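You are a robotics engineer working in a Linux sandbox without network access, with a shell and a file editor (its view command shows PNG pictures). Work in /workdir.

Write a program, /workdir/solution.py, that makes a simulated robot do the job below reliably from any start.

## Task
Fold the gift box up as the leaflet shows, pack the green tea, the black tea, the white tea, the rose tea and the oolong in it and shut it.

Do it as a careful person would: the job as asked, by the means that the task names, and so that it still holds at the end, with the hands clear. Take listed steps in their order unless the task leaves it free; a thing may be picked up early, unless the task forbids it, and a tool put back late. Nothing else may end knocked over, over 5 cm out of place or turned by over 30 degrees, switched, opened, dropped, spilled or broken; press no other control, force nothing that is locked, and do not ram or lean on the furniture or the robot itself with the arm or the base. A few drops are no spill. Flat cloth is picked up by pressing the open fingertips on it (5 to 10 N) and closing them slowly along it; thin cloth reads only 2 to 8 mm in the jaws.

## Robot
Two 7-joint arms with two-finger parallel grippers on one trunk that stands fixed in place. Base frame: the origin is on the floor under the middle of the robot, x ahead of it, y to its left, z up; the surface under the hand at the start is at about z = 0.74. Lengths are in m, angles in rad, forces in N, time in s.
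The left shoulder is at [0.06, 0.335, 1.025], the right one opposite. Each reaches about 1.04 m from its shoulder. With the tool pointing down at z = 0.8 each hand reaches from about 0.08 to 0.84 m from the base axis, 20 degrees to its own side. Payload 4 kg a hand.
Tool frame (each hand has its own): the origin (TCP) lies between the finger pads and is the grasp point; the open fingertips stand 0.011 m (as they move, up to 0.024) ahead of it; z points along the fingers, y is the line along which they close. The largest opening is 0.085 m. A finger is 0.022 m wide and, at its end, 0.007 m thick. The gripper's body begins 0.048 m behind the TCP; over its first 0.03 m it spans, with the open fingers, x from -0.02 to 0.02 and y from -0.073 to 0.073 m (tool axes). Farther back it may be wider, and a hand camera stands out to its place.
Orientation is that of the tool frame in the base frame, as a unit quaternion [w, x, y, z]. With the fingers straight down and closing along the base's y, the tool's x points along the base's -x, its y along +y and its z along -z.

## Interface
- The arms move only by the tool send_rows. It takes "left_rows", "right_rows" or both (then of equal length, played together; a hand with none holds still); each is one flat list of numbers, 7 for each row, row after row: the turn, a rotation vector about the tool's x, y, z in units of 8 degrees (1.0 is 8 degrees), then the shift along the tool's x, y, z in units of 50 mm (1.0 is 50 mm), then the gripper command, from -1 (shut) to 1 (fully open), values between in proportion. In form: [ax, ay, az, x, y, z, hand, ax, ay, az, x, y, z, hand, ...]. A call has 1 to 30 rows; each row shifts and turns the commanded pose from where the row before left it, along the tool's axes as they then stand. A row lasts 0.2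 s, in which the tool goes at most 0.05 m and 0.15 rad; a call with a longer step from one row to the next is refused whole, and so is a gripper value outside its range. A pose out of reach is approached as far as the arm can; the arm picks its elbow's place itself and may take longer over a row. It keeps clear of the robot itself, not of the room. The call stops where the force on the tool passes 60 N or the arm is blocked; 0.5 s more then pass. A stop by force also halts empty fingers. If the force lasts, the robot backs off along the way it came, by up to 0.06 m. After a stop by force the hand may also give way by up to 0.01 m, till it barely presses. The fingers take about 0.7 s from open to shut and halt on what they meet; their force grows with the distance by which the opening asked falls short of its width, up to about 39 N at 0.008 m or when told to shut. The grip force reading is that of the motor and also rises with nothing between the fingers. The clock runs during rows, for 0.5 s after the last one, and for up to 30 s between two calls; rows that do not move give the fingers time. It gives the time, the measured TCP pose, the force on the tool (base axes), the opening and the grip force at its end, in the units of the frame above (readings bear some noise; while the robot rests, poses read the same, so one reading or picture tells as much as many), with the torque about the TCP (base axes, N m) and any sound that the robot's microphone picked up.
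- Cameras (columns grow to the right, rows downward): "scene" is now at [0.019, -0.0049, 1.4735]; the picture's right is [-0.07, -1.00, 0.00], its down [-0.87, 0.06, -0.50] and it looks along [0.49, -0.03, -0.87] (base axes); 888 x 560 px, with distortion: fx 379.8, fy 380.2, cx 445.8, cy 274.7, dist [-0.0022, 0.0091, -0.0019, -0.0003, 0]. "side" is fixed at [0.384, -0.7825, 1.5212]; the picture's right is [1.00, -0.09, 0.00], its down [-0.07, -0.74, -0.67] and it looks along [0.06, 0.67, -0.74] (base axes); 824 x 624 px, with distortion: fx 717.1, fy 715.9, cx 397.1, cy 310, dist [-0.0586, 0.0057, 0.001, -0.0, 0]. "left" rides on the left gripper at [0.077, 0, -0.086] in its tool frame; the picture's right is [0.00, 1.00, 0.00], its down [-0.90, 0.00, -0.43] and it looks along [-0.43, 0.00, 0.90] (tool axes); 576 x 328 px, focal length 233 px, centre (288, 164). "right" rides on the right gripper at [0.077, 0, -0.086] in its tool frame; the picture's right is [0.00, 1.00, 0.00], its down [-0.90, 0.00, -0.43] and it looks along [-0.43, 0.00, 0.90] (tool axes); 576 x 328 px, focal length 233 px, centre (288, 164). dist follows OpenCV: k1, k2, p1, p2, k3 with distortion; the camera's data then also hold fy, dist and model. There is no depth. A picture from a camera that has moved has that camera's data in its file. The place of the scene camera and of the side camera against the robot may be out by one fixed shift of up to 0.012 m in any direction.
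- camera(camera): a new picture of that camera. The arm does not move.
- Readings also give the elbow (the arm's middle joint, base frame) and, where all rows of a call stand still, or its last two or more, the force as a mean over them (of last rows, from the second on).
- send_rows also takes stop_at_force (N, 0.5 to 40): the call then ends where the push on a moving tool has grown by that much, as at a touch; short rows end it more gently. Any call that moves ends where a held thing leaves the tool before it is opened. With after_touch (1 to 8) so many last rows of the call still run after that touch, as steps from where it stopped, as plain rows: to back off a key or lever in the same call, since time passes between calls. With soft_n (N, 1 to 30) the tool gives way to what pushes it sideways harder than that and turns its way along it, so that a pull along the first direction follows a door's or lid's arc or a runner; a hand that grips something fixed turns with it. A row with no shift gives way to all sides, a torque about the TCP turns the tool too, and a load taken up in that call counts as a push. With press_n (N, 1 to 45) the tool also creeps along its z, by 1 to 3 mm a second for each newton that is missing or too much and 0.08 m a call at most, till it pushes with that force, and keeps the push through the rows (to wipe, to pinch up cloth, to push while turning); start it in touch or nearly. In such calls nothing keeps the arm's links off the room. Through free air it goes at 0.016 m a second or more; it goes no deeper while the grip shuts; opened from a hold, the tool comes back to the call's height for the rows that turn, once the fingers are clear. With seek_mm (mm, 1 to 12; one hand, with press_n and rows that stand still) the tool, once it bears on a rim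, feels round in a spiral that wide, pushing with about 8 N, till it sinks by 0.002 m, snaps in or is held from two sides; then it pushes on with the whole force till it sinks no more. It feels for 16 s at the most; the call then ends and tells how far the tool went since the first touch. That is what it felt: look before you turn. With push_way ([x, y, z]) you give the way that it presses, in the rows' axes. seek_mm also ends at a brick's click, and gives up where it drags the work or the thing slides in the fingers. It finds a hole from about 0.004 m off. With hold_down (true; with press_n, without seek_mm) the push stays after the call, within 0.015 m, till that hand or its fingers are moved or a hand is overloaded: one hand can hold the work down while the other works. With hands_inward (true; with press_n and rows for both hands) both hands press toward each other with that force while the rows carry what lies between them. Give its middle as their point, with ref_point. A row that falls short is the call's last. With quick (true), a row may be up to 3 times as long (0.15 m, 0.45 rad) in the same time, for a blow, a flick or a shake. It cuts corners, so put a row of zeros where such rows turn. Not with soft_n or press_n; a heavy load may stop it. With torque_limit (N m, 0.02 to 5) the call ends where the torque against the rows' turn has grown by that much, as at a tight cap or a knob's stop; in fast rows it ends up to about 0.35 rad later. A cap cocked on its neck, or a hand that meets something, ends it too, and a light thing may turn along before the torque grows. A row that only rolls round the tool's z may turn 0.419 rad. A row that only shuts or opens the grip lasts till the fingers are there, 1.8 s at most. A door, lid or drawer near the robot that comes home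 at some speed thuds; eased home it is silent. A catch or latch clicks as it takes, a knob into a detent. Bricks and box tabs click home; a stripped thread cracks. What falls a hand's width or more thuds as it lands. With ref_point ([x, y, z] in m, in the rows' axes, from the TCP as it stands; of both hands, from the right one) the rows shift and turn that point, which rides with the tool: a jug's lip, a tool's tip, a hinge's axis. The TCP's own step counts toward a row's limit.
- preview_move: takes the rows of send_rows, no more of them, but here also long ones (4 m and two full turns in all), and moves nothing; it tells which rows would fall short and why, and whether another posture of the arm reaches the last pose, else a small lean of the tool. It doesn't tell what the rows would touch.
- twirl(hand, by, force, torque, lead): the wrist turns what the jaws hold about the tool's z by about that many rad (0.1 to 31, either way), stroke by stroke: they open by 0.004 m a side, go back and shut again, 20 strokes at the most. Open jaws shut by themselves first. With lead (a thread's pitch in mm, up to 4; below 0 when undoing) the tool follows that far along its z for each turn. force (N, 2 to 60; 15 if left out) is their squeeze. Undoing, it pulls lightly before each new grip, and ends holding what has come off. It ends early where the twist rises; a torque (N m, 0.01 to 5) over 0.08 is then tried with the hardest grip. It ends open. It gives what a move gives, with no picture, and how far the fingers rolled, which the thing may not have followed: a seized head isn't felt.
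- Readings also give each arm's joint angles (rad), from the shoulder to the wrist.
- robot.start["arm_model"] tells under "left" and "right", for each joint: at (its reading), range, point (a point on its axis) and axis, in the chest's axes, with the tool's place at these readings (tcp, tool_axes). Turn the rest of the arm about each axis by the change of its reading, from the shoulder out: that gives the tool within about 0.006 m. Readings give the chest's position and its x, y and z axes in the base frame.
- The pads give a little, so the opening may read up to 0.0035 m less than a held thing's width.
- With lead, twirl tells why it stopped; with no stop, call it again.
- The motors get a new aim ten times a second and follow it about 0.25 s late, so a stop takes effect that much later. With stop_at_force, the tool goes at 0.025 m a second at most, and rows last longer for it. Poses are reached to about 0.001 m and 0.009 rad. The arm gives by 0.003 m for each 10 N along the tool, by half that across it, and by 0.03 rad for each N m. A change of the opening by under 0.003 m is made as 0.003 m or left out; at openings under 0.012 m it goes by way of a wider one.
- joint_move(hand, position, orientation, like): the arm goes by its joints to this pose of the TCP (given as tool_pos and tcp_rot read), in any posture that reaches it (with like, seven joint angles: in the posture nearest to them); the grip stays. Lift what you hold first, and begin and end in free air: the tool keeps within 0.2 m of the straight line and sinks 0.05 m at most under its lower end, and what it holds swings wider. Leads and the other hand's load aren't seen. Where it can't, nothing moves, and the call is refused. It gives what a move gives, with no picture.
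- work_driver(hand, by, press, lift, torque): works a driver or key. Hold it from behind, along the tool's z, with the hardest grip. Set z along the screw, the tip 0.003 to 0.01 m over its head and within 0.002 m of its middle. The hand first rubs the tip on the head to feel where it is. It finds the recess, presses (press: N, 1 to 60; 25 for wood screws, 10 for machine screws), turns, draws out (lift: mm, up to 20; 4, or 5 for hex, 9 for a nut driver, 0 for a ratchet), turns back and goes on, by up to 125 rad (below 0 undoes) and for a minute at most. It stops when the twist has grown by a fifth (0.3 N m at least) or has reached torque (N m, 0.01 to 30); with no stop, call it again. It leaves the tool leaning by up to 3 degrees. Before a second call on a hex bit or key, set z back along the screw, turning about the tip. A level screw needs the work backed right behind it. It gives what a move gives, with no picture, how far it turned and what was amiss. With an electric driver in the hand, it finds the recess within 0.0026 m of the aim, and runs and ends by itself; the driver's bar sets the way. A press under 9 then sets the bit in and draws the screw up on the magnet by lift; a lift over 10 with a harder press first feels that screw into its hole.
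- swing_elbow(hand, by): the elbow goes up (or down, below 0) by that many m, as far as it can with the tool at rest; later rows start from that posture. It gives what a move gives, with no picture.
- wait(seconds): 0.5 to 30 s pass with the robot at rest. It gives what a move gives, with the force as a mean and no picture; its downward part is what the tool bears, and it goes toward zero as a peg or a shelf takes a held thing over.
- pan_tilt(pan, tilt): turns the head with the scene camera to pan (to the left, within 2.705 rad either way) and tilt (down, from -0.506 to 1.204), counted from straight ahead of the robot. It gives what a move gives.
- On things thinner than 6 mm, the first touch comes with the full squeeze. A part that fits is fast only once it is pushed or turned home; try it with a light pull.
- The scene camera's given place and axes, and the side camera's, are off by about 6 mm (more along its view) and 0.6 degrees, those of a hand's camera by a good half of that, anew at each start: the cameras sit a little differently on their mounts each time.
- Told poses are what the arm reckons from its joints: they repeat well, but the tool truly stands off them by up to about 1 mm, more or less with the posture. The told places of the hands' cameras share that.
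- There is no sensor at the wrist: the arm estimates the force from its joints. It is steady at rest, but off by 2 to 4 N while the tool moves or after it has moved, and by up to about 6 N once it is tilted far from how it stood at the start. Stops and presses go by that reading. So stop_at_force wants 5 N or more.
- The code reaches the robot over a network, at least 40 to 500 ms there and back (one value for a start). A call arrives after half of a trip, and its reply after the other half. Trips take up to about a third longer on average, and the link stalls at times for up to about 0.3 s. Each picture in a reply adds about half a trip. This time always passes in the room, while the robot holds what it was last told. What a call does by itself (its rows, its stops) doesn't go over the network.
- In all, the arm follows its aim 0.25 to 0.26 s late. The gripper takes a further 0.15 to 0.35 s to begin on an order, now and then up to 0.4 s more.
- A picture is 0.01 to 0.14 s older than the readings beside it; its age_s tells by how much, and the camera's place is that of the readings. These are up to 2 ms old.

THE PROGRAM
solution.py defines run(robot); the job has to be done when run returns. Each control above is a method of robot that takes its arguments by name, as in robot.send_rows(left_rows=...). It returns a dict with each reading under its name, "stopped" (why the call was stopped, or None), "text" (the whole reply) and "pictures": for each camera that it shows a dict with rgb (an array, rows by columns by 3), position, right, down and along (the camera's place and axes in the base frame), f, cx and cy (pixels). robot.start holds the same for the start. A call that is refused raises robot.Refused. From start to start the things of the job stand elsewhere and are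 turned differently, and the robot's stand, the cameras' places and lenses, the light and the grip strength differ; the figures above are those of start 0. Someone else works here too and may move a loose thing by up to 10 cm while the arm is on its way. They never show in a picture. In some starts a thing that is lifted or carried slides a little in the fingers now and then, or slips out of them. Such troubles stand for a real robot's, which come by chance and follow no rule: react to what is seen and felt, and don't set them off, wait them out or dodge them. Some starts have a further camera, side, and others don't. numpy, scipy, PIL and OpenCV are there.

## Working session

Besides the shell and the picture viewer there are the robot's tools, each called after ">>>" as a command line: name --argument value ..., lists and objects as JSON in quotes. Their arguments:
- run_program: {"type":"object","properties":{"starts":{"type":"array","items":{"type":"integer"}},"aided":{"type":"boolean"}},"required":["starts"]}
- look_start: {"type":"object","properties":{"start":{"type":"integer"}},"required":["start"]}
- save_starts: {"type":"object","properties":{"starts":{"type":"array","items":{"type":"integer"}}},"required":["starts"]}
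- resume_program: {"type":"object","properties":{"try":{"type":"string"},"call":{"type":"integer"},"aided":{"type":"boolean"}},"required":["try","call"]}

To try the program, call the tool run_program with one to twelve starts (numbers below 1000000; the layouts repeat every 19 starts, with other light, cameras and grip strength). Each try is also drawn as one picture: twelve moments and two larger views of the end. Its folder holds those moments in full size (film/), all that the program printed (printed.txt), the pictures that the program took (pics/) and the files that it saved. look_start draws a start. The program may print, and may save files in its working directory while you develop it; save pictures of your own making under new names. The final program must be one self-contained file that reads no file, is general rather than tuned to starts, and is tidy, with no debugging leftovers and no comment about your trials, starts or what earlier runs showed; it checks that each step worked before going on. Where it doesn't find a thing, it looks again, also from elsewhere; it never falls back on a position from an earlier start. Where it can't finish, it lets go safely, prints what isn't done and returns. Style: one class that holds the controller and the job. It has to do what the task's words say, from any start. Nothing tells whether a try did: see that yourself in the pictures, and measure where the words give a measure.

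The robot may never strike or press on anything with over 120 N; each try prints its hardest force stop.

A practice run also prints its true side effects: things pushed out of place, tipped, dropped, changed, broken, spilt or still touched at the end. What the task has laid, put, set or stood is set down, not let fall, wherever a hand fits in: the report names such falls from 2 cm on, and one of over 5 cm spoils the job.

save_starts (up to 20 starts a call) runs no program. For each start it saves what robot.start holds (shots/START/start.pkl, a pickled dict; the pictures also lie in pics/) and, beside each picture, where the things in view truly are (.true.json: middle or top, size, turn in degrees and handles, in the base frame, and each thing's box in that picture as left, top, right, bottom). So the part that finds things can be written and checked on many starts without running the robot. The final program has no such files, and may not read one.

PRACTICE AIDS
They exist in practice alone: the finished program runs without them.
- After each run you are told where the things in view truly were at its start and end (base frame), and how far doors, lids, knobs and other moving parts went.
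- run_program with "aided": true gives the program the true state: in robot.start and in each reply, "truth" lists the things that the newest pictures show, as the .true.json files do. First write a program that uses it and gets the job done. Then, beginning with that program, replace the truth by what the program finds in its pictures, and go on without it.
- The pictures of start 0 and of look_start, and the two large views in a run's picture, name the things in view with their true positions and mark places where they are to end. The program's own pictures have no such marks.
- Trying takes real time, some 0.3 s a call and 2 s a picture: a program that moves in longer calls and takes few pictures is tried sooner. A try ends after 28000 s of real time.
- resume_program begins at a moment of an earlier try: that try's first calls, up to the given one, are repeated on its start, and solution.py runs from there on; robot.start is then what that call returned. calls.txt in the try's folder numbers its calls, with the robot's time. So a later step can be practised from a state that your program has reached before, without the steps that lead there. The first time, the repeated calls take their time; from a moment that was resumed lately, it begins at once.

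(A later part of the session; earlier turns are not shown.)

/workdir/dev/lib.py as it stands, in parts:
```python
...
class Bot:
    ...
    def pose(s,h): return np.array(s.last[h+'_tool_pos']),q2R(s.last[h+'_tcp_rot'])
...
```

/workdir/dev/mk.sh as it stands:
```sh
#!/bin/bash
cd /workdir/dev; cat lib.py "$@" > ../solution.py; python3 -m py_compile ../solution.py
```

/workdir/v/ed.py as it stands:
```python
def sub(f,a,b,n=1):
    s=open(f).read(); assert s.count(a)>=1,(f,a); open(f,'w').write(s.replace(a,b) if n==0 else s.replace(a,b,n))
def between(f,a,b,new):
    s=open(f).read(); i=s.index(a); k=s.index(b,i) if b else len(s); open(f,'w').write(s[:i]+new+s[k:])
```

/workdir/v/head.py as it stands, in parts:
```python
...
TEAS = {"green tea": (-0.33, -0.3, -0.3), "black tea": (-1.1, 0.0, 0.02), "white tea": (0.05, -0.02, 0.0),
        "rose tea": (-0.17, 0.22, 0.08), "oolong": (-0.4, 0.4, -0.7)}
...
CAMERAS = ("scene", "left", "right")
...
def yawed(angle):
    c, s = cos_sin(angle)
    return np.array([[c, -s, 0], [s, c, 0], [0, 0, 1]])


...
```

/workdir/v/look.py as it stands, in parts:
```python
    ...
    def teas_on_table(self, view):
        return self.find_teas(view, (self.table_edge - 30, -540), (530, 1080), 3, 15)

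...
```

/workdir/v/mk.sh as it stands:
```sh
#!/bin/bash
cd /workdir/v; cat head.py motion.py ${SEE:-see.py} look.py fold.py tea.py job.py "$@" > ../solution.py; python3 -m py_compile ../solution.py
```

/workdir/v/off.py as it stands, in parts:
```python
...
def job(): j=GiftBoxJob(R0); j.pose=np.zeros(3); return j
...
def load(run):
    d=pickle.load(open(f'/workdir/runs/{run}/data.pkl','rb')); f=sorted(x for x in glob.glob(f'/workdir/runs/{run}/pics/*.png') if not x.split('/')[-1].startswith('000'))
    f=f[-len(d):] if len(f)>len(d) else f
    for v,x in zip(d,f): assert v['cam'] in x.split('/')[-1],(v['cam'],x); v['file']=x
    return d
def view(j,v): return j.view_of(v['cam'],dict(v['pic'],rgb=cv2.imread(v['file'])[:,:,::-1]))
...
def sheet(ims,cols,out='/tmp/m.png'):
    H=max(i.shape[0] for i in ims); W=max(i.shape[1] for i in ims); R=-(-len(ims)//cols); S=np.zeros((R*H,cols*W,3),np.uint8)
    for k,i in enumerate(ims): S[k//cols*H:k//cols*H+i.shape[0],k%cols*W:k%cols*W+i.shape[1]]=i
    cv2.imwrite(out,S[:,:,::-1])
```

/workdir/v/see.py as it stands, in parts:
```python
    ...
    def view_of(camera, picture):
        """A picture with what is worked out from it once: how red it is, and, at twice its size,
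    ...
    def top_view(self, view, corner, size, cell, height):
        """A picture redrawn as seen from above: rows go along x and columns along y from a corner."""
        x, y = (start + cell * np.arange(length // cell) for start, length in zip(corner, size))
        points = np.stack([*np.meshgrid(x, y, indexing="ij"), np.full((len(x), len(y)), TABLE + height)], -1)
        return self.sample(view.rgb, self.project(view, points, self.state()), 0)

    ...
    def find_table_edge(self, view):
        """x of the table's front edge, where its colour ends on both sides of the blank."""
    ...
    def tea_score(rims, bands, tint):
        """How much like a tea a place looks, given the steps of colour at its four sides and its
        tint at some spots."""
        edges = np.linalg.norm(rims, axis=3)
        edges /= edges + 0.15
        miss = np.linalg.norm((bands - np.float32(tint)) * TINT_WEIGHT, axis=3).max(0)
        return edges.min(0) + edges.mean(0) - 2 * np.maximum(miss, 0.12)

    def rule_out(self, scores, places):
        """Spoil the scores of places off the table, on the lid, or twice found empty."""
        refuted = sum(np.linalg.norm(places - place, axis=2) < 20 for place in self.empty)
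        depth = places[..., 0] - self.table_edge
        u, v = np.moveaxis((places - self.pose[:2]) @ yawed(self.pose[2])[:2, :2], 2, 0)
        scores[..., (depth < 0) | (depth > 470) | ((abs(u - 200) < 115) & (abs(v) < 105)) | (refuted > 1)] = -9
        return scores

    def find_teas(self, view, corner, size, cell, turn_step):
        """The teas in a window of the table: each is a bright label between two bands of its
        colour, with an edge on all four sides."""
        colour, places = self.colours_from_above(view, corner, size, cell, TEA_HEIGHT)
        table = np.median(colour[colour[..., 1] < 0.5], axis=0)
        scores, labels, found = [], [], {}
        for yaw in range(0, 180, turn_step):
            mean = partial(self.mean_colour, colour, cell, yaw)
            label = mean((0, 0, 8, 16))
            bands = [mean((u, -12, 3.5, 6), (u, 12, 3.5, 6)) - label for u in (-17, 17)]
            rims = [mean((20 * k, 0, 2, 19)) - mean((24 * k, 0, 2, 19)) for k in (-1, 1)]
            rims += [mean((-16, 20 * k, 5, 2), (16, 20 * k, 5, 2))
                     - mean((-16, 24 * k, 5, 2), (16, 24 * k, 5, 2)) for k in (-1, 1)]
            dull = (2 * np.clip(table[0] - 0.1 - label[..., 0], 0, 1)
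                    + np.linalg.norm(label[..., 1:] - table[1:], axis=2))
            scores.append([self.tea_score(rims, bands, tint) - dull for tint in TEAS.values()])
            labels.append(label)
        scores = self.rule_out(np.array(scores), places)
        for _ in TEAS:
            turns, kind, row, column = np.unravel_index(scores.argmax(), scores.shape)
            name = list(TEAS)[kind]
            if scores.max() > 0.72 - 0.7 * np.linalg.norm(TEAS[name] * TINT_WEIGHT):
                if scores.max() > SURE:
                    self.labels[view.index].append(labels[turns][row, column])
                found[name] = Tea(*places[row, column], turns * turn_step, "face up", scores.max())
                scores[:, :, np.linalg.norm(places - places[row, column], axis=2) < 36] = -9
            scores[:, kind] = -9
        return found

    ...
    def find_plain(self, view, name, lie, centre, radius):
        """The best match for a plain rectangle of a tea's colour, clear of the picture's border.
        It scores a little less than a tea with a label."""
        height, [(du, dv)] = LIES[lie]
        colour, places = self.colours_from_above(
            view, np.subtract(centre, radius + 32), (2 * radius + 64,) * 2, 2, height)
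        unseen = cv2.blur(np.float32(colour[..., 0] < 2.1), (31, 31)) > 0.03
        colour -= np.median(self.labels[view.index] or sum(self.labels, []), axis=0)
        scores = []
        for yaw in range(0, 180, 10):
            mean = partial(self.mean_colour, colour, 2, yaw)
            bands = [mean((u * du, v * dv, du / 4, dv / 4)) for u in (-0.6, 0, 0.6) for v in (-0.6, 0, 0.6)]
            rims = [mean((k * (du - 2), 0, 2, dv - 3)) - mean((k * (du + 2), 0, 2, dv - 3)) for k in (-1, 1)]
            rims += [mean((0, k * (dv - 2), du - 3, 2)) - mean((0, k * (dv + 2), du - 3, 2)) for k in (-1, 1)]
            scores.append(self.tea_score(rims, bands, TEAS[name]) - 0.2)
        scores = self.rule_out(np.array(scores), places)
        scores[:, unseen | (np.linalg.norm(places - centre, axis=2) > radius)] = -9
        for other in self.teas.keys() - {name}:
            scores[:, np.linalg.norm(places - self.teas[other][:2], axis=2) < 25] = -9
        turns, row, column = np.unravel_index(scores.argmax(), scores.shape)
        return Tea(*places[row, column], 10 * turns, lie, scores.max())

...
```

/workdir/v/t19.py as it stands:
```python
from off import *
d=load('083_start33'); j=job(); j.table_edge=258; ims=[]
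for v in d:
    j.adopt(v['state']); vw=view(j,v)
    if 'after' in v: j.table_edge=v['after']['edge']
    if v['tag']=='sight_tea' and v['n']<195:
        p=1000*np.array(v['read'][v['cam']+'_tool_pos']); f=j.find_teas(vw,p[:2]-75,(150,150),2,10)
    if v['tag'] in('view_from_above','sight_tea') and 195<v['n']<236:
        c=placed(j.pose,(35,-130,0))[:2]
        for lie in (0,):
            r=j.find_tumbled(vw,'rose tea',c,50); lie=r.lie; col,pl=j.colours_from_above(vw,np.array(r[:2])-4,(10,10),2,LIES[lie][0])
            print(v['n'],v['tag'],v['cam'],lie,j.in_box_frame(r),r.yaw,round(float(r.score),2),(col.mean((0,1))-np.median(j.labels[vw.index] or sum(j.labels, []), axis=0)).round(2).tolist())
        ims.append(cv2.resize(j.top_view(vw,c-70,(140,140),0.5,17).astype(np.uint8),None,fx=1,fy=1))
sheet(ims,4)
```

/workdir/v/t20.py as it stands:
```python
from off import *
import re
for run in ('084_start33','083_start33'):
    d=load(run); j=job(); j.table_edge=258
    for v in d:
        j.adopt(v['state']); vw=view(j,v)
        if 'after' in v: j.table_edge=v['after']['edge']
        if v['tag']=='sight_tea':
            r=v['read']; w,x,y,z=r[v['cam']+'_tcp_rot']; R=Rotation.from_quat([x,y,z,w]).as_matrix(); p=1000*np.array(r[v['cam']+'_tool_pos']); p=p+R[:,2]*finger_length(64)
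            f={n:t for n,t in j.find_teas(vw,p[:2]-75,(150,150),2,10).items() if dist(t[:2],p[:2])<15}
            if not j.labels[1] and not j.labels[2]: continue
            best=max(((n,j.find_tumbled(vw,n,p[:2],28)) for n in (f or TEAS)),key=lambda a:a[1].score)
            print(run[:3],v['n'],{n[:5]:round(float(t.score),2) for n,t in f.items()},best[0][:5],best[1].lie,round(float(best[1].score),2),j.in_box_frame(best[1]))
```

View /tmp/m.png

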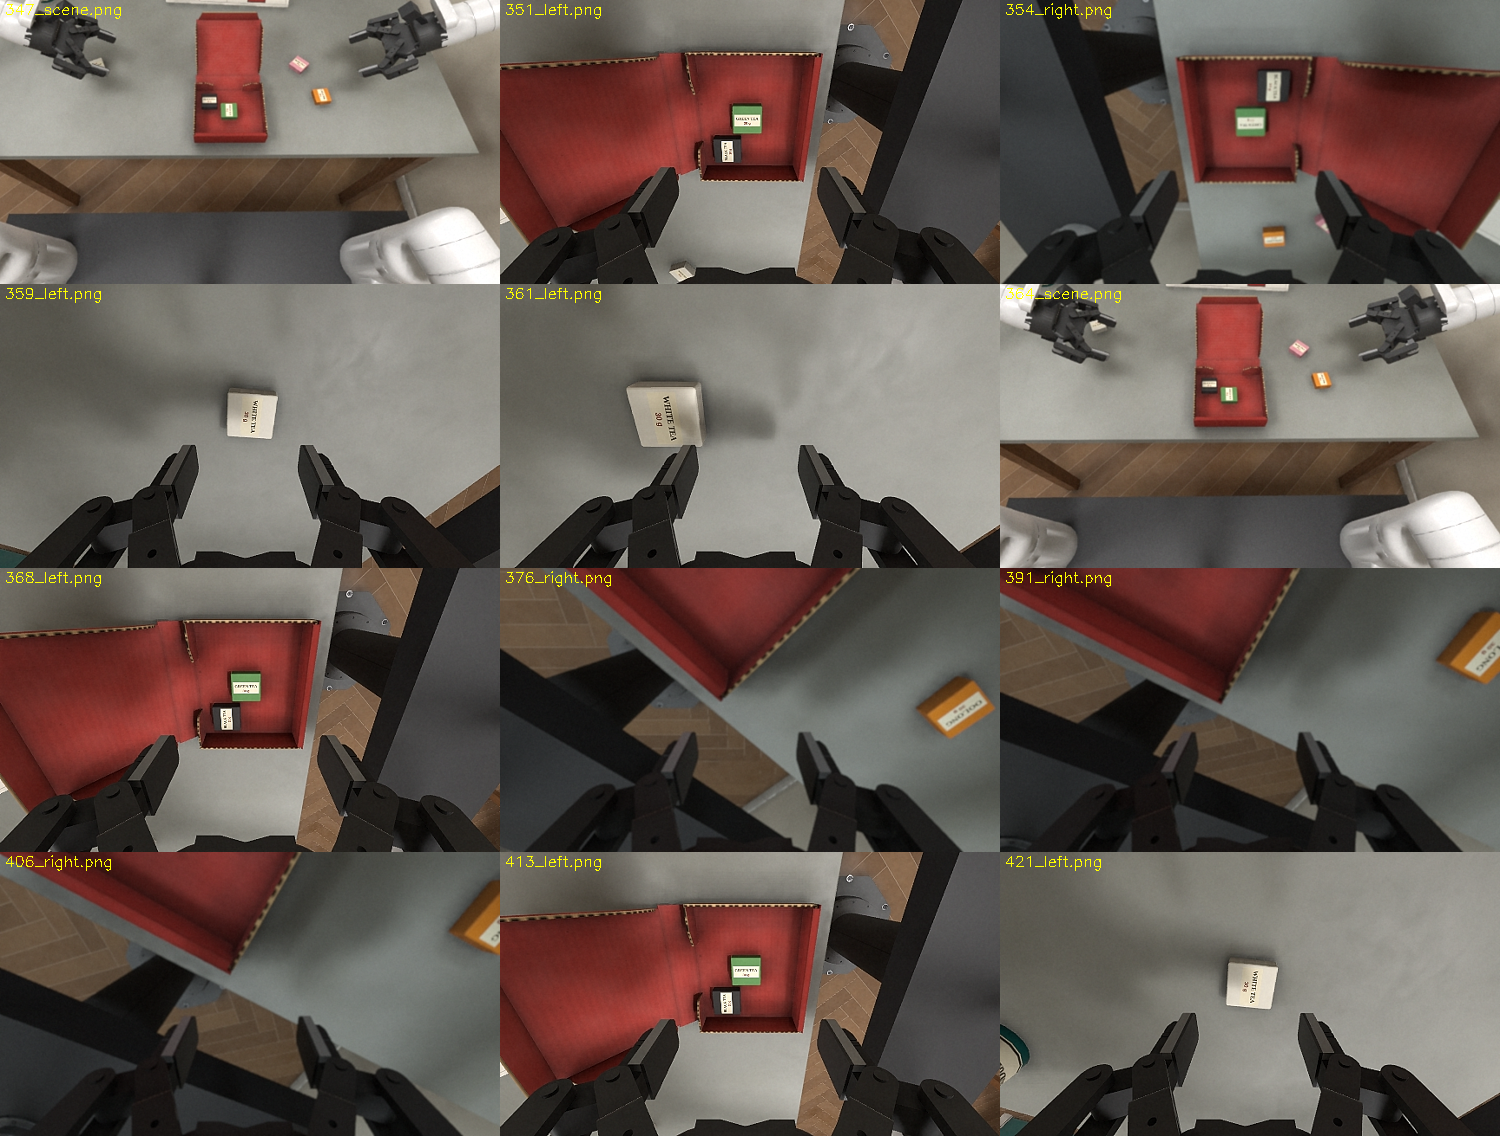

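```bash
cd /workdir/v; cat ../runs/087_start31/pics/368_left.json | head -c 600; echo; cat > t21.py <<'EOF'
from off import *
P='/workdir/runs/087_start31/pics/'
def vw(j,n):
    f=glob.glob(P+f'{n}_*.png')[0]; cam=f.split('_')[-1][:-4]; pic=json.load(open(f[:-3]+'json'))
    return j.view_of(cam,dict(pic,rgb=cv2.imread(f)[:,:,::-1]))
j=job(); j.pose=np.array([420,-54,0.])
first=sorted(glob.glob(P+'*_scene.png'))
j.table_edge=j.find_table_edge(vw(j,first[3].split('/')[-1][:3])); print('edge',j.table_edge)
ims=[]
for n in (351,352,354,355,368,369,371,372,383,384,386,387,398,399,401,402,413,414,416,417):
    v=vw(j,n)
    t=(j.teas_on_table(v) if v.index==0 else j.find_teas(v,(220,-254),(400,400),2,15)).get('white tea')
    print(n,CAMERAS[v.index],t and (t.x,t.y,t.yaw,round(float(t.score),2)))
    if n in(368,371,369,372): ims.append(j.top_view(v,(220,-254),(400,400),1,17).astype(np.uint8) if v.index else j.top_view(v,(400,154),(400,400),1,17).astype(np.uint8))
sheet(ims,4)
EOF
python3 t21.py
```

```text
{"position": [0.423, -0.1633, 1.0398], "right": [-1.0, 0.0016, 0.0025], "down": [0.0025, 0.8969, 0.4424], "along": [-0.0015, 0.4424, -0.8969], "f": 232.6, "cx": 288.0, "cy": 164.0, "age_s": 0.049}
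edge 302
351 left (np.int64(344), np.int64(-180), np.int64(60), 0.91)
352 scene (np.int64(575), np.int64(348), np.int64(30), 0.96)
354 right None
355 scene None
368 left (np.int64(342), np.int64(-180), np.int64(60), 0.94)
369 scene (np.int64(674), np.int64(360), np.int64(30), 0.92)
371 right None
372 scene (np.int64(674), np.int64(357), np.int64(45), 0.73)
383 left (np.int64(342), np.int64(-180), np.int64(135), 0.95)
384 scene (np.int64(674), np.int64(360), np.int64(30), 0.92)
386 right None
387 scene (np.int64(674), np.int64(357), np.int64(45), 0.75)
398 left (np.int64(342), np.int64(-180), np.int64(60), 0.96)
399 scene (np.int64(674), np.int64(360), np.int64(30), 0.92)
401 right None
402 scene (np.int64(665), np.int64(378), np.int64(15), 0.76)
413 left (np.int64(342), np.int64(-180), np.int64(135), 0.94)
414 scene (np.int64(674), np.int64(360), np.int64(30), 0.93)
416 right None
417 scene (np.int64(665), np.int64(378), np.int64(15), 0.75)
```

View /tmp/m.png

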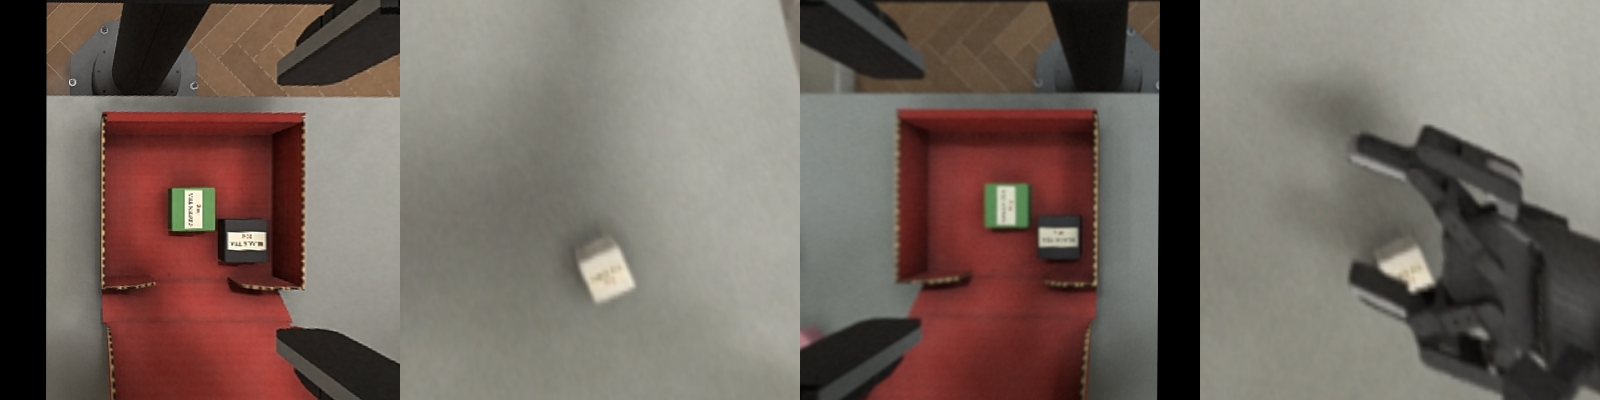

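```bash
cd /workdir/v; python3 - <<'EOF'
from ed import *
between('see.py','''    def rule_out(self''','''    def find_teas''','''    def rule_out(self, scores, colour, places):
        """Spoil the scores of places at the picture's border, off the table, on the lid, or twice
        found empty."""
        span = 62 // int(round(places[1, 0, 0] - places[0, 0, 0]))
        unseen = cv2.blur(np.float32(colour[..., 0] < 2.1), (span, span)) > 0.03
        refuted = sum(np.linalg.norm(places - place, axis=2) < 20 for place in self.empty) > 1
        depth = places[..., 0] - self.table_edge
        u, v = np.moveaxis((places - self.pose[:2]) @ yawed(self.pose[2])[:2, :2], 2, 0)
        scores[..., unseen | (depth < 0) | (depth > 470) | ((abs(u - 200) < 115) & (abs(v) < 105)) | refuted] = -9
        return scores

''')
sub('see.py','self.rule_out(np.array(scores), places)','self.rule_out(np.array(scores), colour, places)',0)
sub('see.py','''        unseen = cv2.blur(np.float32(colour[..., 0] < 2.1), (31, 31)) > 0.03
        colour -= np.median(self.labels[view.index] or sum(self.labels, []), axis=0)
''','''        tint = TEAS[name] + np.median(self.labels[view.index] or sum(self.labels, []), axis=0)
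''')
sub('see.py','self.tea_score(rims, bands, TEAS[name]) - 0.2','self.tea_score(rims, bands, tint) - 0.2')
sub('see.py','scores[:, unseen | (np.linalg.norm(places - centre, axis=2) > radius)] = -9','scores[:, np.linalg.norm(places - centre, axis=2) > radius] = -9')
sub('see.py','''        """The best match for a plain rectangle of a tea's colour, clear of the picture's border.
        It scores a little less than a tea with a label."""''','''        """The best match for a plain rectangle of a tea's colour; it scores a little less than a tea
        with a label."""''')
EOF
python3 t21.py; python3 t19.py | cut -c1-70; python3 t20.py > /tmp/t20b.txt; head -24 /tmp/t20b.txt
```

```text
edge 302
351 left None
352 scene (np.int64(575), np.int64(348), np.int64(30), 0.96)
354 right None
355 scene None
368 left (np.int64(342), np.int64(-178), np.int64(45), 0.76)
369 scene (np.int64(674), np.int64(360), np.int64(30), 0.92)
371 right None
372 scene (np.int64(674), np.int64(357), np.int64(45), 0.73)
383 left (np.int64(552), np.int64(-178), np.int64(60), 0.7)
384 scene (np.int64(674), np.int64(360), np.int64(30), 0.92)
386 right None
387 scene (np.int64(674), np.int64(357), np.int64(45), 0.75)
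398 left None
399 scene (np.int64(674), np.int64(360), np.int64(30), 0.92)
401 right None
402 scene (np.int64(665), np.int64(378), np.int64(15), 0.76)
413 left (np.int64(342), np.int64(-178), np.int64(45), 0.75)
414 scene (np.int64(674), np.int64(360), np.int64(30), 0.93)
416 right None
417 scene (np.int64(665), np.int64(378), np.int64(15), 0.75)
197 view_from_above left on edge [  14.9 -108.1] 40 -0.25 [-0.52999997
200 view_from_above right face down [  33.1 -148. ] 0 0.77 [-0.0500000
205 sight_tea right face down [  35.1 -148. ] 90 0.77 [-0.170000001788
207 sight_tea right face down [  37.1 -150. ] 90 0.84 [-0.150000005960
218 view_from_above left on edge [  14.9 -108.1] 40 -0.23 [-0.47999998
221 view_from_above right face down [  33.1 -146. ] 0 0.76 [-0.0500000
226 sight_tea right face down [  35.1 -148. ] 90 0.83 [-0.090000003576
228 sight_tea right face down [  33.1 -148. ] 0 0.74 [-0.25, 0.3000000
084 3 {'green': 1.09} green on edge 0.09 [ 50.  199.8]
084 5 {'green': 1.03} green on edge -0.02 [ 58.8 203.3]
084 25 {'white': 0.7} white face down -0.11 [  0.1 147.4]
084 27 {} green face down 0.94 [ -0.4 146.5]
084 51 {'black': 1.05} black on edge 0.41 [192.9 272.2]
084 53 {'black': 1.06} black on edge 0.24 [194.  264.6]
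084 66 {'white': 1.17} white face down 1.0 [ 27.4 331.8]
084 68 {'white': 1.07} white face down 1.04 [ 27.6 331.1]
084 88 {} white on edge 1.05 [-33.8 110.8]
084 103 {} white on edge 1.11 [-33.4 109.9]
084 118 {} white on edge 1.14 [-33.8 110.8]
084 133 {} white on edge 0.96 [-33.9 108.5]
084 135 {} white on edge 0.57 [-33.3 109.5]
084 148 {'white': 1.11} white face down 0.93 [-28.3 224.7]
084 150 {'white': 0.98} white face down 0.82 [-29.8 224. ]
084 163 {'rose ': 0.93} rose  face down 0.47 [  -7.4 -303.7]
084 165 {'rose ': 0.84} rose  face down 0.3 [  -5.5 -302.4]
084 191 {'white': 0.74} white face down -0.0 [  28.6 -150.2]
084 193 {} rose  face down 0.52 [  29.5 -149.1]
084 217 {'oolon': 1.21} oolon on edge -0.21 [  77.1 -262.1]
084 219 {'oolon': 1.13} oolon face down -0.44 [  72.3 -281.3]
084 232 {'oolon': 1.23} oolon on edge 0.02 [  31. -214.]
084 234 {'oolon': 1.13} oolon face down -0.43 [  28.2 -234.8]
083 3 {'green': 1.09} green on edge 0.09 [ 50.  199.8]
```

```bash
cd /workdir/v; sed -i 's|span = 62 // int|span = 78 // int|' see.py; python3 t21.py | grep -v None; python3 t19.py | cut -c1-70; python3 t20.py > /tmp/t20c.txt; diff /tmp/t20b.txt /tmp/t20c.txt | head; cd ..; v/mk.sh aid.py; awk 'length>116' v/see.py v/motion.py v/look.py | head -3
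```

```text
edge 302
352 scene (np.int64(575), np.int64(348), np.int64(30), 0.96)
369 scene (np.int64(674), np.int64(360), np.int64(30), 0.92)
372 scene (np.int64(674), np.int64(357), np.int64(45), 0.73)
384 scene (np.int64(674), np.int64(360), np.int64(30), 0.92)
387 scene (np.int64(674), np.int64(357), np.int64(45), 0.75)
399 scene (np.int64(674), np.int64(360), np.int64(30), 0.92)
402 scene (np.int64(665), np.int64(378), np.int64(15), 0.76)
414 scene (np.int64(674), np.int64(360), np.int64(30), 0.93)
417 scene (np.int64(665), np.int64(378), np.int64(15), 0.75)
197 view_from_above left on edge [  14.9 -108.1] 40 -0.25 [-0.52999997
200 view_from_above right face down [  33.1 -148. ] 0 0.77 [-0.0500000
205 sight_tea right face down [  35.1 -148. ] 90 0.77 [-0.170000001788
207 sight_tea right face down [  37.1 -150. ] 90 0.84 [-0.150000005960
218 view_from_above left on edge [  14.9 -108.1] 40 -0.23 [-0.47999998
221 view_from_above right face down [  33.1 -146. ] 0 0.76 [-0.0500000
226 sight_tea right face down [  35.1 -148. ] 90 0.83 [-0.090000003576
228 sight_tea right face down [  33.1 -148. ] 0 0.74 [-0.25, 0.3000000
```

>>> run_program --starts '[26,15]' --aided true

```text
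start 26: the program ran to its end; ended at 883 s after 406 calls; force stops 0; side effects: none; picture: runs/089_start26/film.png
truly, at the start (base frame, m): gift box middle [0.453, 0.01, 0.741], turned -64.0 degrees; green tea middle [0.583, 0.365, 0.748], turned -164.0 degrees; gift box inside top [0.455, 0.011, 0.743], turned -64.0 degrees; black tea middle [0.432, 0.233, 0.748], turned 55.0 degrees; white tea middle [0.533, 0.251, 0.748], turned -22.0 degrees; rose tea middle [0.566, -0.332, 0.748], turned 157.0 degrees; oolong middle [0.658, -0.124, 0.748], turned -130.0 degrees; gift box left lid wing middle [0.592, 0.192, 0.741], turned to 0.0 degrees (shut 90.0, open 0.0); gift box left back ear middle [0.496, 0.157, 0.741], turned to 0.0 degrees (shut 90.0, open 0.0); gift box right front ear middle [0.407, -0.137, 0.741], turned to -0.0 degrees (shut 90.0, open 0.0); gift box right side middle [0.502, -0.092, 0.741], turned to 0.0 degrees (shut 90.0, open 0.0); gift box front wall middle [0.36, -0.035, 0.741], turned to -0.0 degrees (shut 90.0, open 0.0); gift box wall top middle [0.338, -0.045, 0.741], turned to -0.0 degrees (shut 90.0, open 0.0); gift box inner wall middle [0.316, -0.056, 0.741], turned to -0.0 degrees (shut 90.0, open 0.0); gift box lid middle [0.634, 0.098, 0.741], turned to 0.0 degrees (shut 90.0, open 0.0); gift box left side middle [0.404, 0.112, 0.741], turned to 0.0 degrees (shut 90.0, open 0.0)
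truly, at the end (base frame, m): gift box middle [0.421, -0.055, 0.741], turned -90.0 degrees; green tea middle [0.426, -0.056, 0.751], turned -179.0 degrees; gift box inside top [0.422, -0.055, 0.743], turned -90.0 degrees; black tea middle [0.458, -0.004, 0.751], turned 90.0 degrees; white tea middle [0.396, -0.002, 0.751], turned 0.0 degrees; rose tea middle [0.457, -0.11, 0.751], turned 180.0 degrees; oolong middle [0.394, -0.108, 0.751], turned -90.0 degrees; gift box wall top middle [0.342, -0.055, 0.785], turned to 89.3 degrees (shut 90.0, open 0.0); gift box lid flap middle [0.351, -0.055, 0.769], turned to 86.8 degrees (shut 90.0, open 0.0); gift box front wall middle [0.339, -0.055, 0.763], turned to 89.3 degrees (shut 90.0, open 0.0); gift box inner wall middle [0.346, -0.055, 0.763], turned to 89.8 degrees (shut 90.0, open 0.0); gift box left front ear middle [0.342, 0.009, 0.763], turned to 89.5 degrees (shut 90.0, open 0.0); gift box right front ear middle [0.342, -0.12, 0.763], turned to 89.5 degrees (shut 90.0, open 0.0); gift box lid middle [0.428, -0.055, 0.785], turned to 92.5 degrees (shut 90.0, open 0.0); gift box left lid wing middle [0.425, 0.032, 0.769], turned to 90.2 degrees (shut 90.0, open 0.0); gift box right lid wing middle [0.425, -0.143, 0.769], turned to 88.9 degrees (shut 90.0, open 0.0)
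truly, parts that move: gift box left lid wing turns from 90 (shut) to 0 (open) degrees: 0 at the start, 0 to 157.5 on the way, 90.2 at the end; gift box left back ear turns from 90 (shut) to 0 (open) degrees: 0 at the start, -31.7 to 161.2 on the way, 89.3 at the end; gift box right front ear turns from 90 (shut) to 0 (open) degrees: -0 at the start, -53.2 to 169.2 on the way, 89.5 at the end; gift box right side turns from 90 (shut) to 0 (open) degrees: 0 at the start, 0 to 153.1 on the way, 89.1 at the end; gift box front wall turns from 90 (shut) to 0 (open) degrees: -0 at the start, -0 to 90.7 on the way, 89.3 at the end; gift box wall top turns from 90 (shut) to 0 (open) degrees: -0 at the start, -0.5 to 98.4 on the way, 89.3 at the end; gift box inner wall turns from 90 (shut) to 0 (open) degrees: -0 at the start, -1 to 108.4 on the way, 89.8 at the end; gift box lid turns from 90 (shut) to 0 (open) degrees: 0 at the start, 0 to 92.5 on the way, 92.5 at the end
The box is folded, packed and shut.
LOOK 404 873s q0.86 [422.4 -56.3  -0.3] err[ 1.4 -1.3 -0.3] A=87 B=90 C=90 D=88 E=91 F=129 ls=90 lfe=95/90 lbe=89 lw=93/90 rs=89 rfe=97/90 rbe=94/89 rw=88 !white tea[ 80. -52.   0.] !rose tea[-68.  35. 270.]
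{'rw': 89, 'rs': 89, 'lw': 90, 'ls': 89, 'rbe': 89, 'lbe': 89, 'rfe': 90, 'lfe': 90, 'E': 92, 'B': 89, 'F': 87, 'A': 89, 'C': 90}

start 15: the program ran to its end; ended at 766 s after 431 calls; force stops 0; side effects: none; picture: runs/089_start15/film.png
truly, at the start (base frame, m): gift box middle [0.473, 0.062, 0.741], turned -115.0 degrees; green tea middle [0.31, 0.189, 0.748], turned 68.0 degrees; gift box inside top [0.475, 0.061, 0.743], turned -115.0 degrees; black tea middle [0.372, 0.278, 0.748], turned -1.0 degrees; white tea middle [0.63, 0.269, 0.748], turned 115.0 degrees; rose tea middle [0.376, -0.242, 0.748], turned 9.0 degrees; oolong middle [0.477, -0.191, 0.748], turned -27.0 degrees; gift box right side middle [0.426, -0.041, 0.741], turned to 0.0 degrees (shut 90.0, open 0.0); gift box right back ear middle [0.519, -0.084, 0.741], turned to 0.0 degrees (shut 90.0, open 0.0); gift box right front ear middle [0.33, 0.003, 0.741], turned to -0.0 degrees (shut 90.0, open 0.0); gift box left front ear middle [0.425, 0.208, 0.741], turned to -0.0 degrees (shut 90.0, open 0.0); gift box back wall middle [0.567, 0.018, 0.741], turned to -0.0 degrees (shut 90.0, open 0.0); gift box right lid wing middle [0.615, -0.118, 0.741], turned to 0.0 degrees (shut 90.0, open 0.0); gift box left side middle [0.521, 0.164, 0.741], turned to 0.0 degrees (shut 90.0, open 0.0); gift box front wall middle [0.38, 0.105, 0.741], turned to -0.0 degrees (shut 90.0, open 0.0); gift box lid middle [0.656, -0.023, 0.741], turned to 0.0 degrees (shut 90.0, open 0.0)
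truly, at the end (base frame, m): gift box middle [0.418, -0.054, 0.741], turned -90.0 degrees; green tea middle [0.421, -0.054, 0.751], turned 90.0 degrees; gift box inside top [0.419, -0.054, 0.743], turned -90.0 degrees; black tea middle [0.453, -0.002, 0.751], turned 0.0 degrees; white tea middle [0.39, -0.001, 0.751], turned 90.0 degrees; rose tea middle [0.454, -0.11, 0.751], turned 0.0 degrees; oolong middle [0.39, -0.108, 0.751], turned 0.0 degrees; gift box wall top middle [0.339, -0.054, 0.785], turned to 89.3 degrees (shut 90.0, open 0.0); gift box lid flap middle [0.347, -0.054, 0.768], turned to 86.6 degrees (shut 90.0, open 0.0); gift box front wall middle [0.336, -0.054, 0.763], turned to 89.3 degrees (shut 90.0, open 0.0); gift box inner wall middle [0.343, -0.054, 0.763], turned to 89.8 degrees (shut 90.0, open 0.0); gift box left front ear middle [0.339, 0.011, 0.763], turned to 89.5 degrees (shut 90.0, open 0.0); gift box right front ear middle [0.339, -0.119, 0.763], turned to 89.5 degrees (shut 90.0, open 0.0); gift box lid middle [0.425, -0.054, 0.785], turned to 92.8 degrees (shut 90.0, open 0.0); gift box left lid wing middle [0.422, 0.032, 0.768], turned to 90.8 degrees (shut 90.0, open 0.0); gift box right lid wing middle [0.422, -0.142, 0.768], turned to 89.3 degrees (shut 90.0, open 0.0)
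truly, parts that move: gift box right side turns from 90 (shut) to 0 (open) degrees: 0 at the start, 0 to 151.1 on the way, 89.1 at the end; gift box right back ear turns from 90 (shut) to 0 (open) degrees: 0 at the start, -46 to 167.8 on the way, 89.3 at the end; gift box right front ear turns from 90 (shut) to 0 (open) degrees: -0 at the start, -46.1 to 162.7 on the way, 89.5 at the end; gift box left front ear turns from 90 (shut) to 0 (open) degrees: -0 at the start, -44.4 to 161.8 on the way, 89.5 at the end; gift box back wall turns from 90 (shut) to 0 (open) degrees: -0 at the start, -0.1 to 90.6 on the way, 87 at the end; gift box right lid wing turns from 90 (shut) to 0 (open) degrees: 0 at the start, 0 to 156.3 on the way, 89.3 at the end; gift box left side turns from 90 (shut) to 0 (open) degrees: 0 at the start, 0 to 150.7 on the way, 89.1 at the end; gift box front wall turns from 90 (shut) to 0 (open) degrees: -0 at the start, -0 to 90.6 on the way, 89.3 at the end
The box is folded, packed and shut.
LOOK 429 752s q0.67 [417.4 -55.5  -0.7] err[-0.6 -1.5 -0.7] A=86 B=90 C=90 D=88 E=91 F=60 ls=86/89 lfe=92 lbe=96/89 lw=93 rs=89 rfe=89 rbe=95/89 rw=89 !white tea[ 19. -53. -90.] !rose tea[-42.   5.   0.]
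{'lw': 91, 'ls': 89, 'rw': 89, 'rs': 89, 'lbe': 89, 'rbe': 89, 'lfe': 90, 'rfe': 90, 'E': 93, 'B': 89, 'F': 87, 'A': 89, 'C': 90}
```

>>> save_starts --starts '[1000,1001,1002,1003,1004,1005,1006,1007,1008,1009,1010,1011,1012,1013,1014,1015,1016,1017,1018,1019]'

```text
shots/1000: start.pkl, pics/000_scene.true.json, pics/000_right.true.json, pics/000_left.true.json, pics/000_side.true.json
shots/1001: start.pkl, pics/000_scene.true.json, pics/000_right.true.json, pics/000_left.true.json, pics/000_side.true.json
shots/1002: start.pkl, pics/000_scene.true.json, pics/000_right.true.json, pics/000_left.true.json, pics/000_side.true.json
shots/1003: start.pkl, pics/000_scene.true.json, pics/000_right.true.json, pics/000_left.true.json, pics/000_side.true.json
shots/1004: start.pkl, pics/000_scene.true.json, pics/000_right.true.json, pics/000_left.true.json, pics/000_side.true.json
shots/1005: start.pkl, pics/000_scene.true.json, pics/000_right.true.json, pics/000_left.true.json, pics/000_side.true.json
shots/1006: start.pkl, pics/000_scene.true.json, pics/000_right.true.json, pics/000_left.true.json, pics/000_side.true.json
shots/1007: start.pkl, pics/000_scene.true.json, pics/000_right.true.json, pics/000_left.true.json, pics/000_side.true.json
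shots/1008: start.pkl, pics/000_scene.true.json, pics/000_right.true.json, pics/000_left.true.json, pics/000_side.true.json
shots/1009: start.pkl, pics/000_scene.true.json, pics/000_right.true.json, pics/000_left.true.json, pics/000_side.true.json
shots/1010: start.pkl, pics/000_scene.true.json, pics/000_right.true.json, pics/000_left.true.json, pics/000_side.true.json
shots/1011: start.pkl, pics/000_scene.true.json, pics/000_right.true.json, pics/000_left.true.json, pics/000_side.true.json
shots/1012: start.pkl, pics/000_scene.true.json, pics/000_right.true.json, pics/000_left.true.json, pics/000_side.true.json
shots/1013: start.pkl, pics/000_scene.true.json, pics/000_right.true.json, pics/000_left.true.json, pics/000_side.true.json
shots/1014: start.pkl, pics/000_scene.true.json, pics/000_right.true.json, pics/000_left.true.json, pics/000_side.true.json
shots/1015: start.pkl, pics/000_scene.true.json, pics/000_right.true.json, pics/000_left.true.json, pics/000_side.true.json
shots/1016: start.pkl, pics/000_scene.true.json, pics/000_right.true.json, pics/000_left.true.json, pics/000_side.true.json
shots/1017: start.pkl, pics/000_scene.true.json, pics/000_right.true.json, pics/000_left.true.json, pics/000_side.true.json
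shots/1018: start.pkl, pics/000_scene.true.json, pics/000_right.true.json, pics/000_left.true.json, pics/000_side.true.json
shots/1019: start.pkl, pics/000_scene.true.json, pics/000_right.true.json, pics/000_left.true.json, pics/000_side.true.json
```

```bash
cd /workdir; python3 - <<'EOF'
import pickle,numpy as np
np.set_printoptions(precision=2,suppress=True,linewidth=200)
for s in range(1000,1020):
    d=pickle.load(open(f'shots/{s}/start.pkl','rb'))
    print(s,*(f"{np.array(d[h+'_tool_pos'])} {np.array(d[h+'_joint angles'])}" for h in ('left','right')), d['head pan, tilt'] if 'head pan, tilt' in d else '')
EOF
for s in 26 15; do grep "^LOOK\|SEARCH\|MOVED\|CAL\|stopped\|reach" runs/089_start$s/log.txt | cut -c1-70 | awk '{printf "%s | ", $0} END {print ""}' | cut -c1-2600; grep -c joint_move runs/089_start$s/calls.txt; done
```

```text
1000 [0.48 0.26 1.07] [-0.5   0.43 -1.01  1.44  0.36  1.47  2.64] [ 0.5  -0.22  1.01] [-0.39  0.58 -1.07  1.49  0.51  1.38  2.44] [0.019, 0.986]
1001 [0.49 0.23 1.05] [-0.16  0.38 -0.56  1.45  0.2   1.38  2.74] [ 0.49 -0.23  0.98] [-0.42  0.56 -1.01  1.58  0.49  1.27  2.47] [0.07, 0.974]
1002 [0.5  0.22 0.99] [-0.21  0.48 -0.71  1.53  0.33  1.25  2.59] [ 0.5  -0.22  0.97] [-0.3   0.55 -0.87  1.57  0.44  1.23  2.5 ] [0.026, 0.977]
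1003 [0.54 0.36 0.97] [-0.7   0.76 -1.19  1.45  0.71  1.4   2.63] [ 0.45 -0.09  1.06] [ 0.3   0.4  -0.39  1.36  0.15  1.42  2.46] [0.316, 0.909]
1004 [0.58 0.4  0.98] [ 0.26  0.61  0.68  1.35 -0.38  1.31 -2.71] [ 0.45 -0.09  1.03] [ 0.21  0.43 -0.52  1.44  0.21  1.33  2.4 ] [0.113, 1.002]
1005 [0.5  0.22 1.01] [-0.17  0.45 -0.63  1.5   0.27  1.28  2.65] [ 0.52 -0.17  1.01] [-0.08  0.54 -0.7   1.39  0.35  1.33  2.52] [-0.079, 1.044]
1006 [0.49 0.23 1.04] [-0.07  0.37 -0.44  1.44  0.16  1.36  2.77] [ 0.49 -0.23  1.02] [-0.45  0.56 -1.1   1.5   0.5   1.39  2.46] [0.25, 1.114]
1007 [0.45 0.12 1.05] [ 0.09  0.38 -0.61  1.43  0.22  1.4   2.43] [ 0.45 -0.31  1.08] [-0.84  0.57 -1.5   1.52  0.57  1.58  2.49] [-0.126, 1.04]
1008 [0.49 0.39 1.  ] [ 0.66  0.58  1.3   1.62 -0.57  1.38 -2.43] [ 0.46 -0.06  0.98] [ 0.34  0.48 -0.38  1.48  0.19  1.21  2.39] [-0.005, 1.059]
1009 [0.48 0.25 1.03] [-0.5   0.51 -1.08  1.52  0.45  1.38  2.53] [ 0.53 -0.13  0.98] [ 0.06  0.6  -0.6   1.36  0.34  1.28  2.47] [0.14, 0.969]
1010 [0.53 0.11 1.01] [ 0.15  0.58 -0.51  1.26  0.28  1.37  2.5 ] [ 0.48 -0.25  1.  ] [-0.43  0.48 -0.93  1.59  0.4   1.27  2.58] [-0.038, 1.004]
1011 [0.52 0.33 0.98] [ 0.64  0.58  1.07  1.56 -0.52  1.31 -2.64] [ 0.52 -0.17  1.02] [-0.12  0.55 -0.77  1.37  0.38  1.37  2.5 ] [-0.037, 1.021]
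1012 [0.52 0.16 1.03] [-0.09  0.56 -0.78  1.3   0.39  1.43  2.48] [ 0.48 -0.26  1.02] [-0.64  0.66 -1.4   1.56  0.65  1.47  2.36] [-0.243, 1.107]
1013 [0.44 0.14 1.07] [ 0.1   0.32 -0.52  1.43  0.16  1.43  2.52] [ 0.49 -0.24  1.05] [-0.48  0.54 -1.15  1.44  0.49  1.47  2.48] [0.009, 1.031]
1014 [0.52 0.28 1.01] [-0.55  0.64 -1.15  1.48  0.58  1.4   2.53] [ 0.52 -0.17  1.03] [-0.07  0.53 -0.71  1.31  0.34  1.42  2.52] [-0.009, 0.99]
1015 [0.53 0.33 0.97] [-0.62  0.7  -1.1   1.49  0.63  1.34  2.6 ] [ 0.45 -0.08  1.06] [ 0.33  0.41 -0.37  1.34  0.14  1.42  2.45] [-0.063, 1.131]
1016 [0.5  0.21 0.99] [-0.27  0.55 -0.86  1.52  0.43  1.27  2.5 ] [ 0.5  -0.22  1.03] [-0.33  0.52 -0.95  1.44  0.42  1.4   2.52] [0.077, 0.997]
1017 [0.48 0.25 1.  ] [-0.31  0.43 -0.73  1.58  0.3   1.25  2.67] [ 0.44 -0.14  1.06] [-0.01  0.35 -0.68  1.47  0.22  1.4   2.46] [0.073, 1.075]
1018 [0.52 0.16 0.98] [ 0.05  0.54 -0.51  1.42  0.27  1.25  2.56] [ 0.47 -0.27  1.02] [-0.68  0.68 -1.44  1.59  0.68  1.46  2.33] [-0.119, 1.049]
1019 [0.53 0.34 0.97] [ 0.56  0.55  0.92  1.55 -0.45  1.26 -2.72] [ 0.53 -0.13  1.01] [ 0.05  0.59 -0.65  1.27  0.35  1.4   2.46] [0.014, 1.005]
CAL True [453.3  10.3  25.6] err [ 0.3  0.3 -0.4] [ 0.1 -0.2 -0.3 -4.  | LOOK 45 98s q0.97 [453.1  10.4  25.6] err[ 0.1  0.4 -0.4]  !green tea | LOOK 56 120s q1.00 [459.8 -53.6  -0.1] err[-0.2  0.4 -0.1]  !green tea | CAL True [459.9 -53.6  -0.2] err [-0.1  0.4 -0.2] [ 0.2 -0.1 -0.4 -4.4 | LOOK 87 186s q0.96 [457.  -52.9  -0.3] err[-0.   0.1 -0.3] rs=85 rfe=- | LOOK 104 224s q0.90 [455.  -53.7  -0.3] err[-0.   0.3 -0.3] ls=83 lfe= | LOOK 125 276s q0.93 [453.1 -55.1  -0.5] err[ 0.1 -0.1 -0.5] ls=84 lfe= | LOOK 147 328s q0.94 [451.6 -53.5  -0.7] err[-0.4 -0.5  0.3] ls=83 lfe= | LOOK 170 377s q0.89 [449.3 -50.8  -0.9] err[0.3 0.2 0.1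] B=28 C=39/17  | LOOK 209 457s q0.87 [449.7 -53.5  -1.2] err[ 0.7 -0.5 -0.2] A=90 B=67/ | LOOK 228 500s q0.87 [445.8 -53.9  -1. ] err[ 0.8 -0.9  0. ] A=89 B=90  | LOOK 247 541s q0.82 [442.2 -52.   -1.1] err[ 0.2 -1.  -0.1] A=89 B=90  | LOOK 257 561s q0.82 [379.7 -54.6  -0.2] err[-0.3 -0.6 -0.2] A=89 B=90  | LOOK 274 596s q0.86 [363.7 -50.9  -0. ] err[ 0.7  0.1 -0. ] A=89 B=90  | LOOK 288 632s q0.86 [422.2 -54.8  -0.1] err[ 1.2 -0.8 -0.1] A=88 B=90  | LOOK 297 651s q0.86 [422.  -54.8  -0.1] err[ 1.  -0.8 -0.1] A=87 B=90  | SEARCH green tea [161.3 418. ] 105 face up 0.78 | LOOK 319 700s q0.86 [422.  -55.1  -0. ] err[ 1.  -1.1 -0. ] A=88 B=90  | LOOK 334 730s q0.84 [422.1 -54.8  -0.1] err[ 1.1 -0.8 -0.1] A=87 B=90  | LOOK 349 762s q0.85 [422.1 -54.7  -0.1] err[ 1.1 -0.7 -0.1] A=87 B=90  | LOOK 364 790s q0.86 [422.2 -54.8  -0.1] err[ 1.2 -0.8 -0.1] A=87 B=90  | LOOK 379 821s q0.84 [422.2 -54.8  -0.1] err[ 1.2 -0.8 -0.1] A=87 B=90  | LOOK 404 873s q0.86 [422.4 -56.3  -0.3] err[ 1.4 -1.3 -0.3] A=87 B=90  | 
1
CAL True [471.6  60.9 -24.9] err [-1.4 -1.1  0.1] [ 0.1  0.4  0.5  4.7 | LOOK 69 114s q0.95 [471.6  60.8 -24.9] err[-1.4 -1.2  0.1]  | LOOK 80 132s q0.93 [416.5 -50.6  -5. ] err[-1.5 -1.6 -0. ]  | LOOK 91 150s q0.94 [418.8 -55.   -0.8] err[-1.2 -1.   0.2]  | CAL True [418.4 -53.8  -1. ] err [-1.6  0.2  0. ] [ 0.   0.3  0.3  6.1 | LOOK 120 201s q0.91 [417.1 -53.6  -1.1] err[-1.9 -0.6 -0.1] rs=83 rfe= | LOOK 137 234s q0.87 [415.7 -53.8  -1.1] err[-1.3 -0.8 -0.1] ls=83 lfe= | LOOK 157 277s q0.90 [415.3 -54.2  -1.1] err[-1.7 -0.2 -0.1] ls=83 lfe= | LOOK 179 322s q0.91 [414.2 -52.8  -1.4] err[-1.8 -0.8 -0.4] ls=83 lfe= | LOOK 202 361s q0.89 [414.4 -49.8  -1.5] err[-2.6 -0.8 -0.5] A=3 B=24 C | LOOK 242 430s q0.90 [413.1 -50.   -1.7] err[-1.9 -1.   0.3] A=89 B=79/ | LOOK 261 465s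 q0.85 [409.4 -49.5  -1.6] err[-1.6 -0.5 -0.6] A=89 B=90  | LOOK 279 499s q0.83 [406.8 -48.8  -2. ] err[-2.2 -0.8  0. ] A=89 B=90  | LOOK 289 516s q0.82 [377.2 -53.6   0.2] err[-2.8 -0.6  0.2] A=89 B=90  | LOOK 306 544s q0.84 [376.5 -49.9  -0.3] err[-1.5 -0.9 -0.3] A=88 B=90  | LOOK 320 574s q0.81 [420.  -55.4  -0.4] err[-0.  -1.4 -0.4] A=87 B=90  | LOOK 329 590s q0.82 [419.6 -55.2  -0.3] err[-0.4 -1.2 -0.3] A=87 B=90  | LOOK 344 614s q0.83 [419.7 -55.1  -0.3] err[-0.3 -1.1 -0.3] A=87 B=90  | LOOK 359 637s q0.81 [419.7 -55.1  -0.3] err[-0.3 -1.1 -0.3] A=87 B=90  | LOOK 374 660s q0.80 [419.7 -55.2  -0.2] err[-0.3 -1.2 -0.2] A=87 B=90  | LOOK 389 683s q0.83 [419.8 -55.3  -0.2] err[-0.2 -1.3 -0.2] A=87 B=90  | LOOK 404 707s q0.79 [419.9 -55.4  -0.3] err[-0.1 -1.4 -0.3] A=87 B=90  | LOOK 429 752s q0.67 [417.4 -55.5  -0.7] err[-0.6 -1.5 -0.7] A=86 B=90  | 
1
```

```bash
cd /workdir; v/mk.sh; cp solution.py v/sol_090.py; awk 'length>116' solution.py | wc -l; grep -c "truth\|pickle" solution.py; wc -l solution.py
```

```text
0
0
1387 solution.py
```

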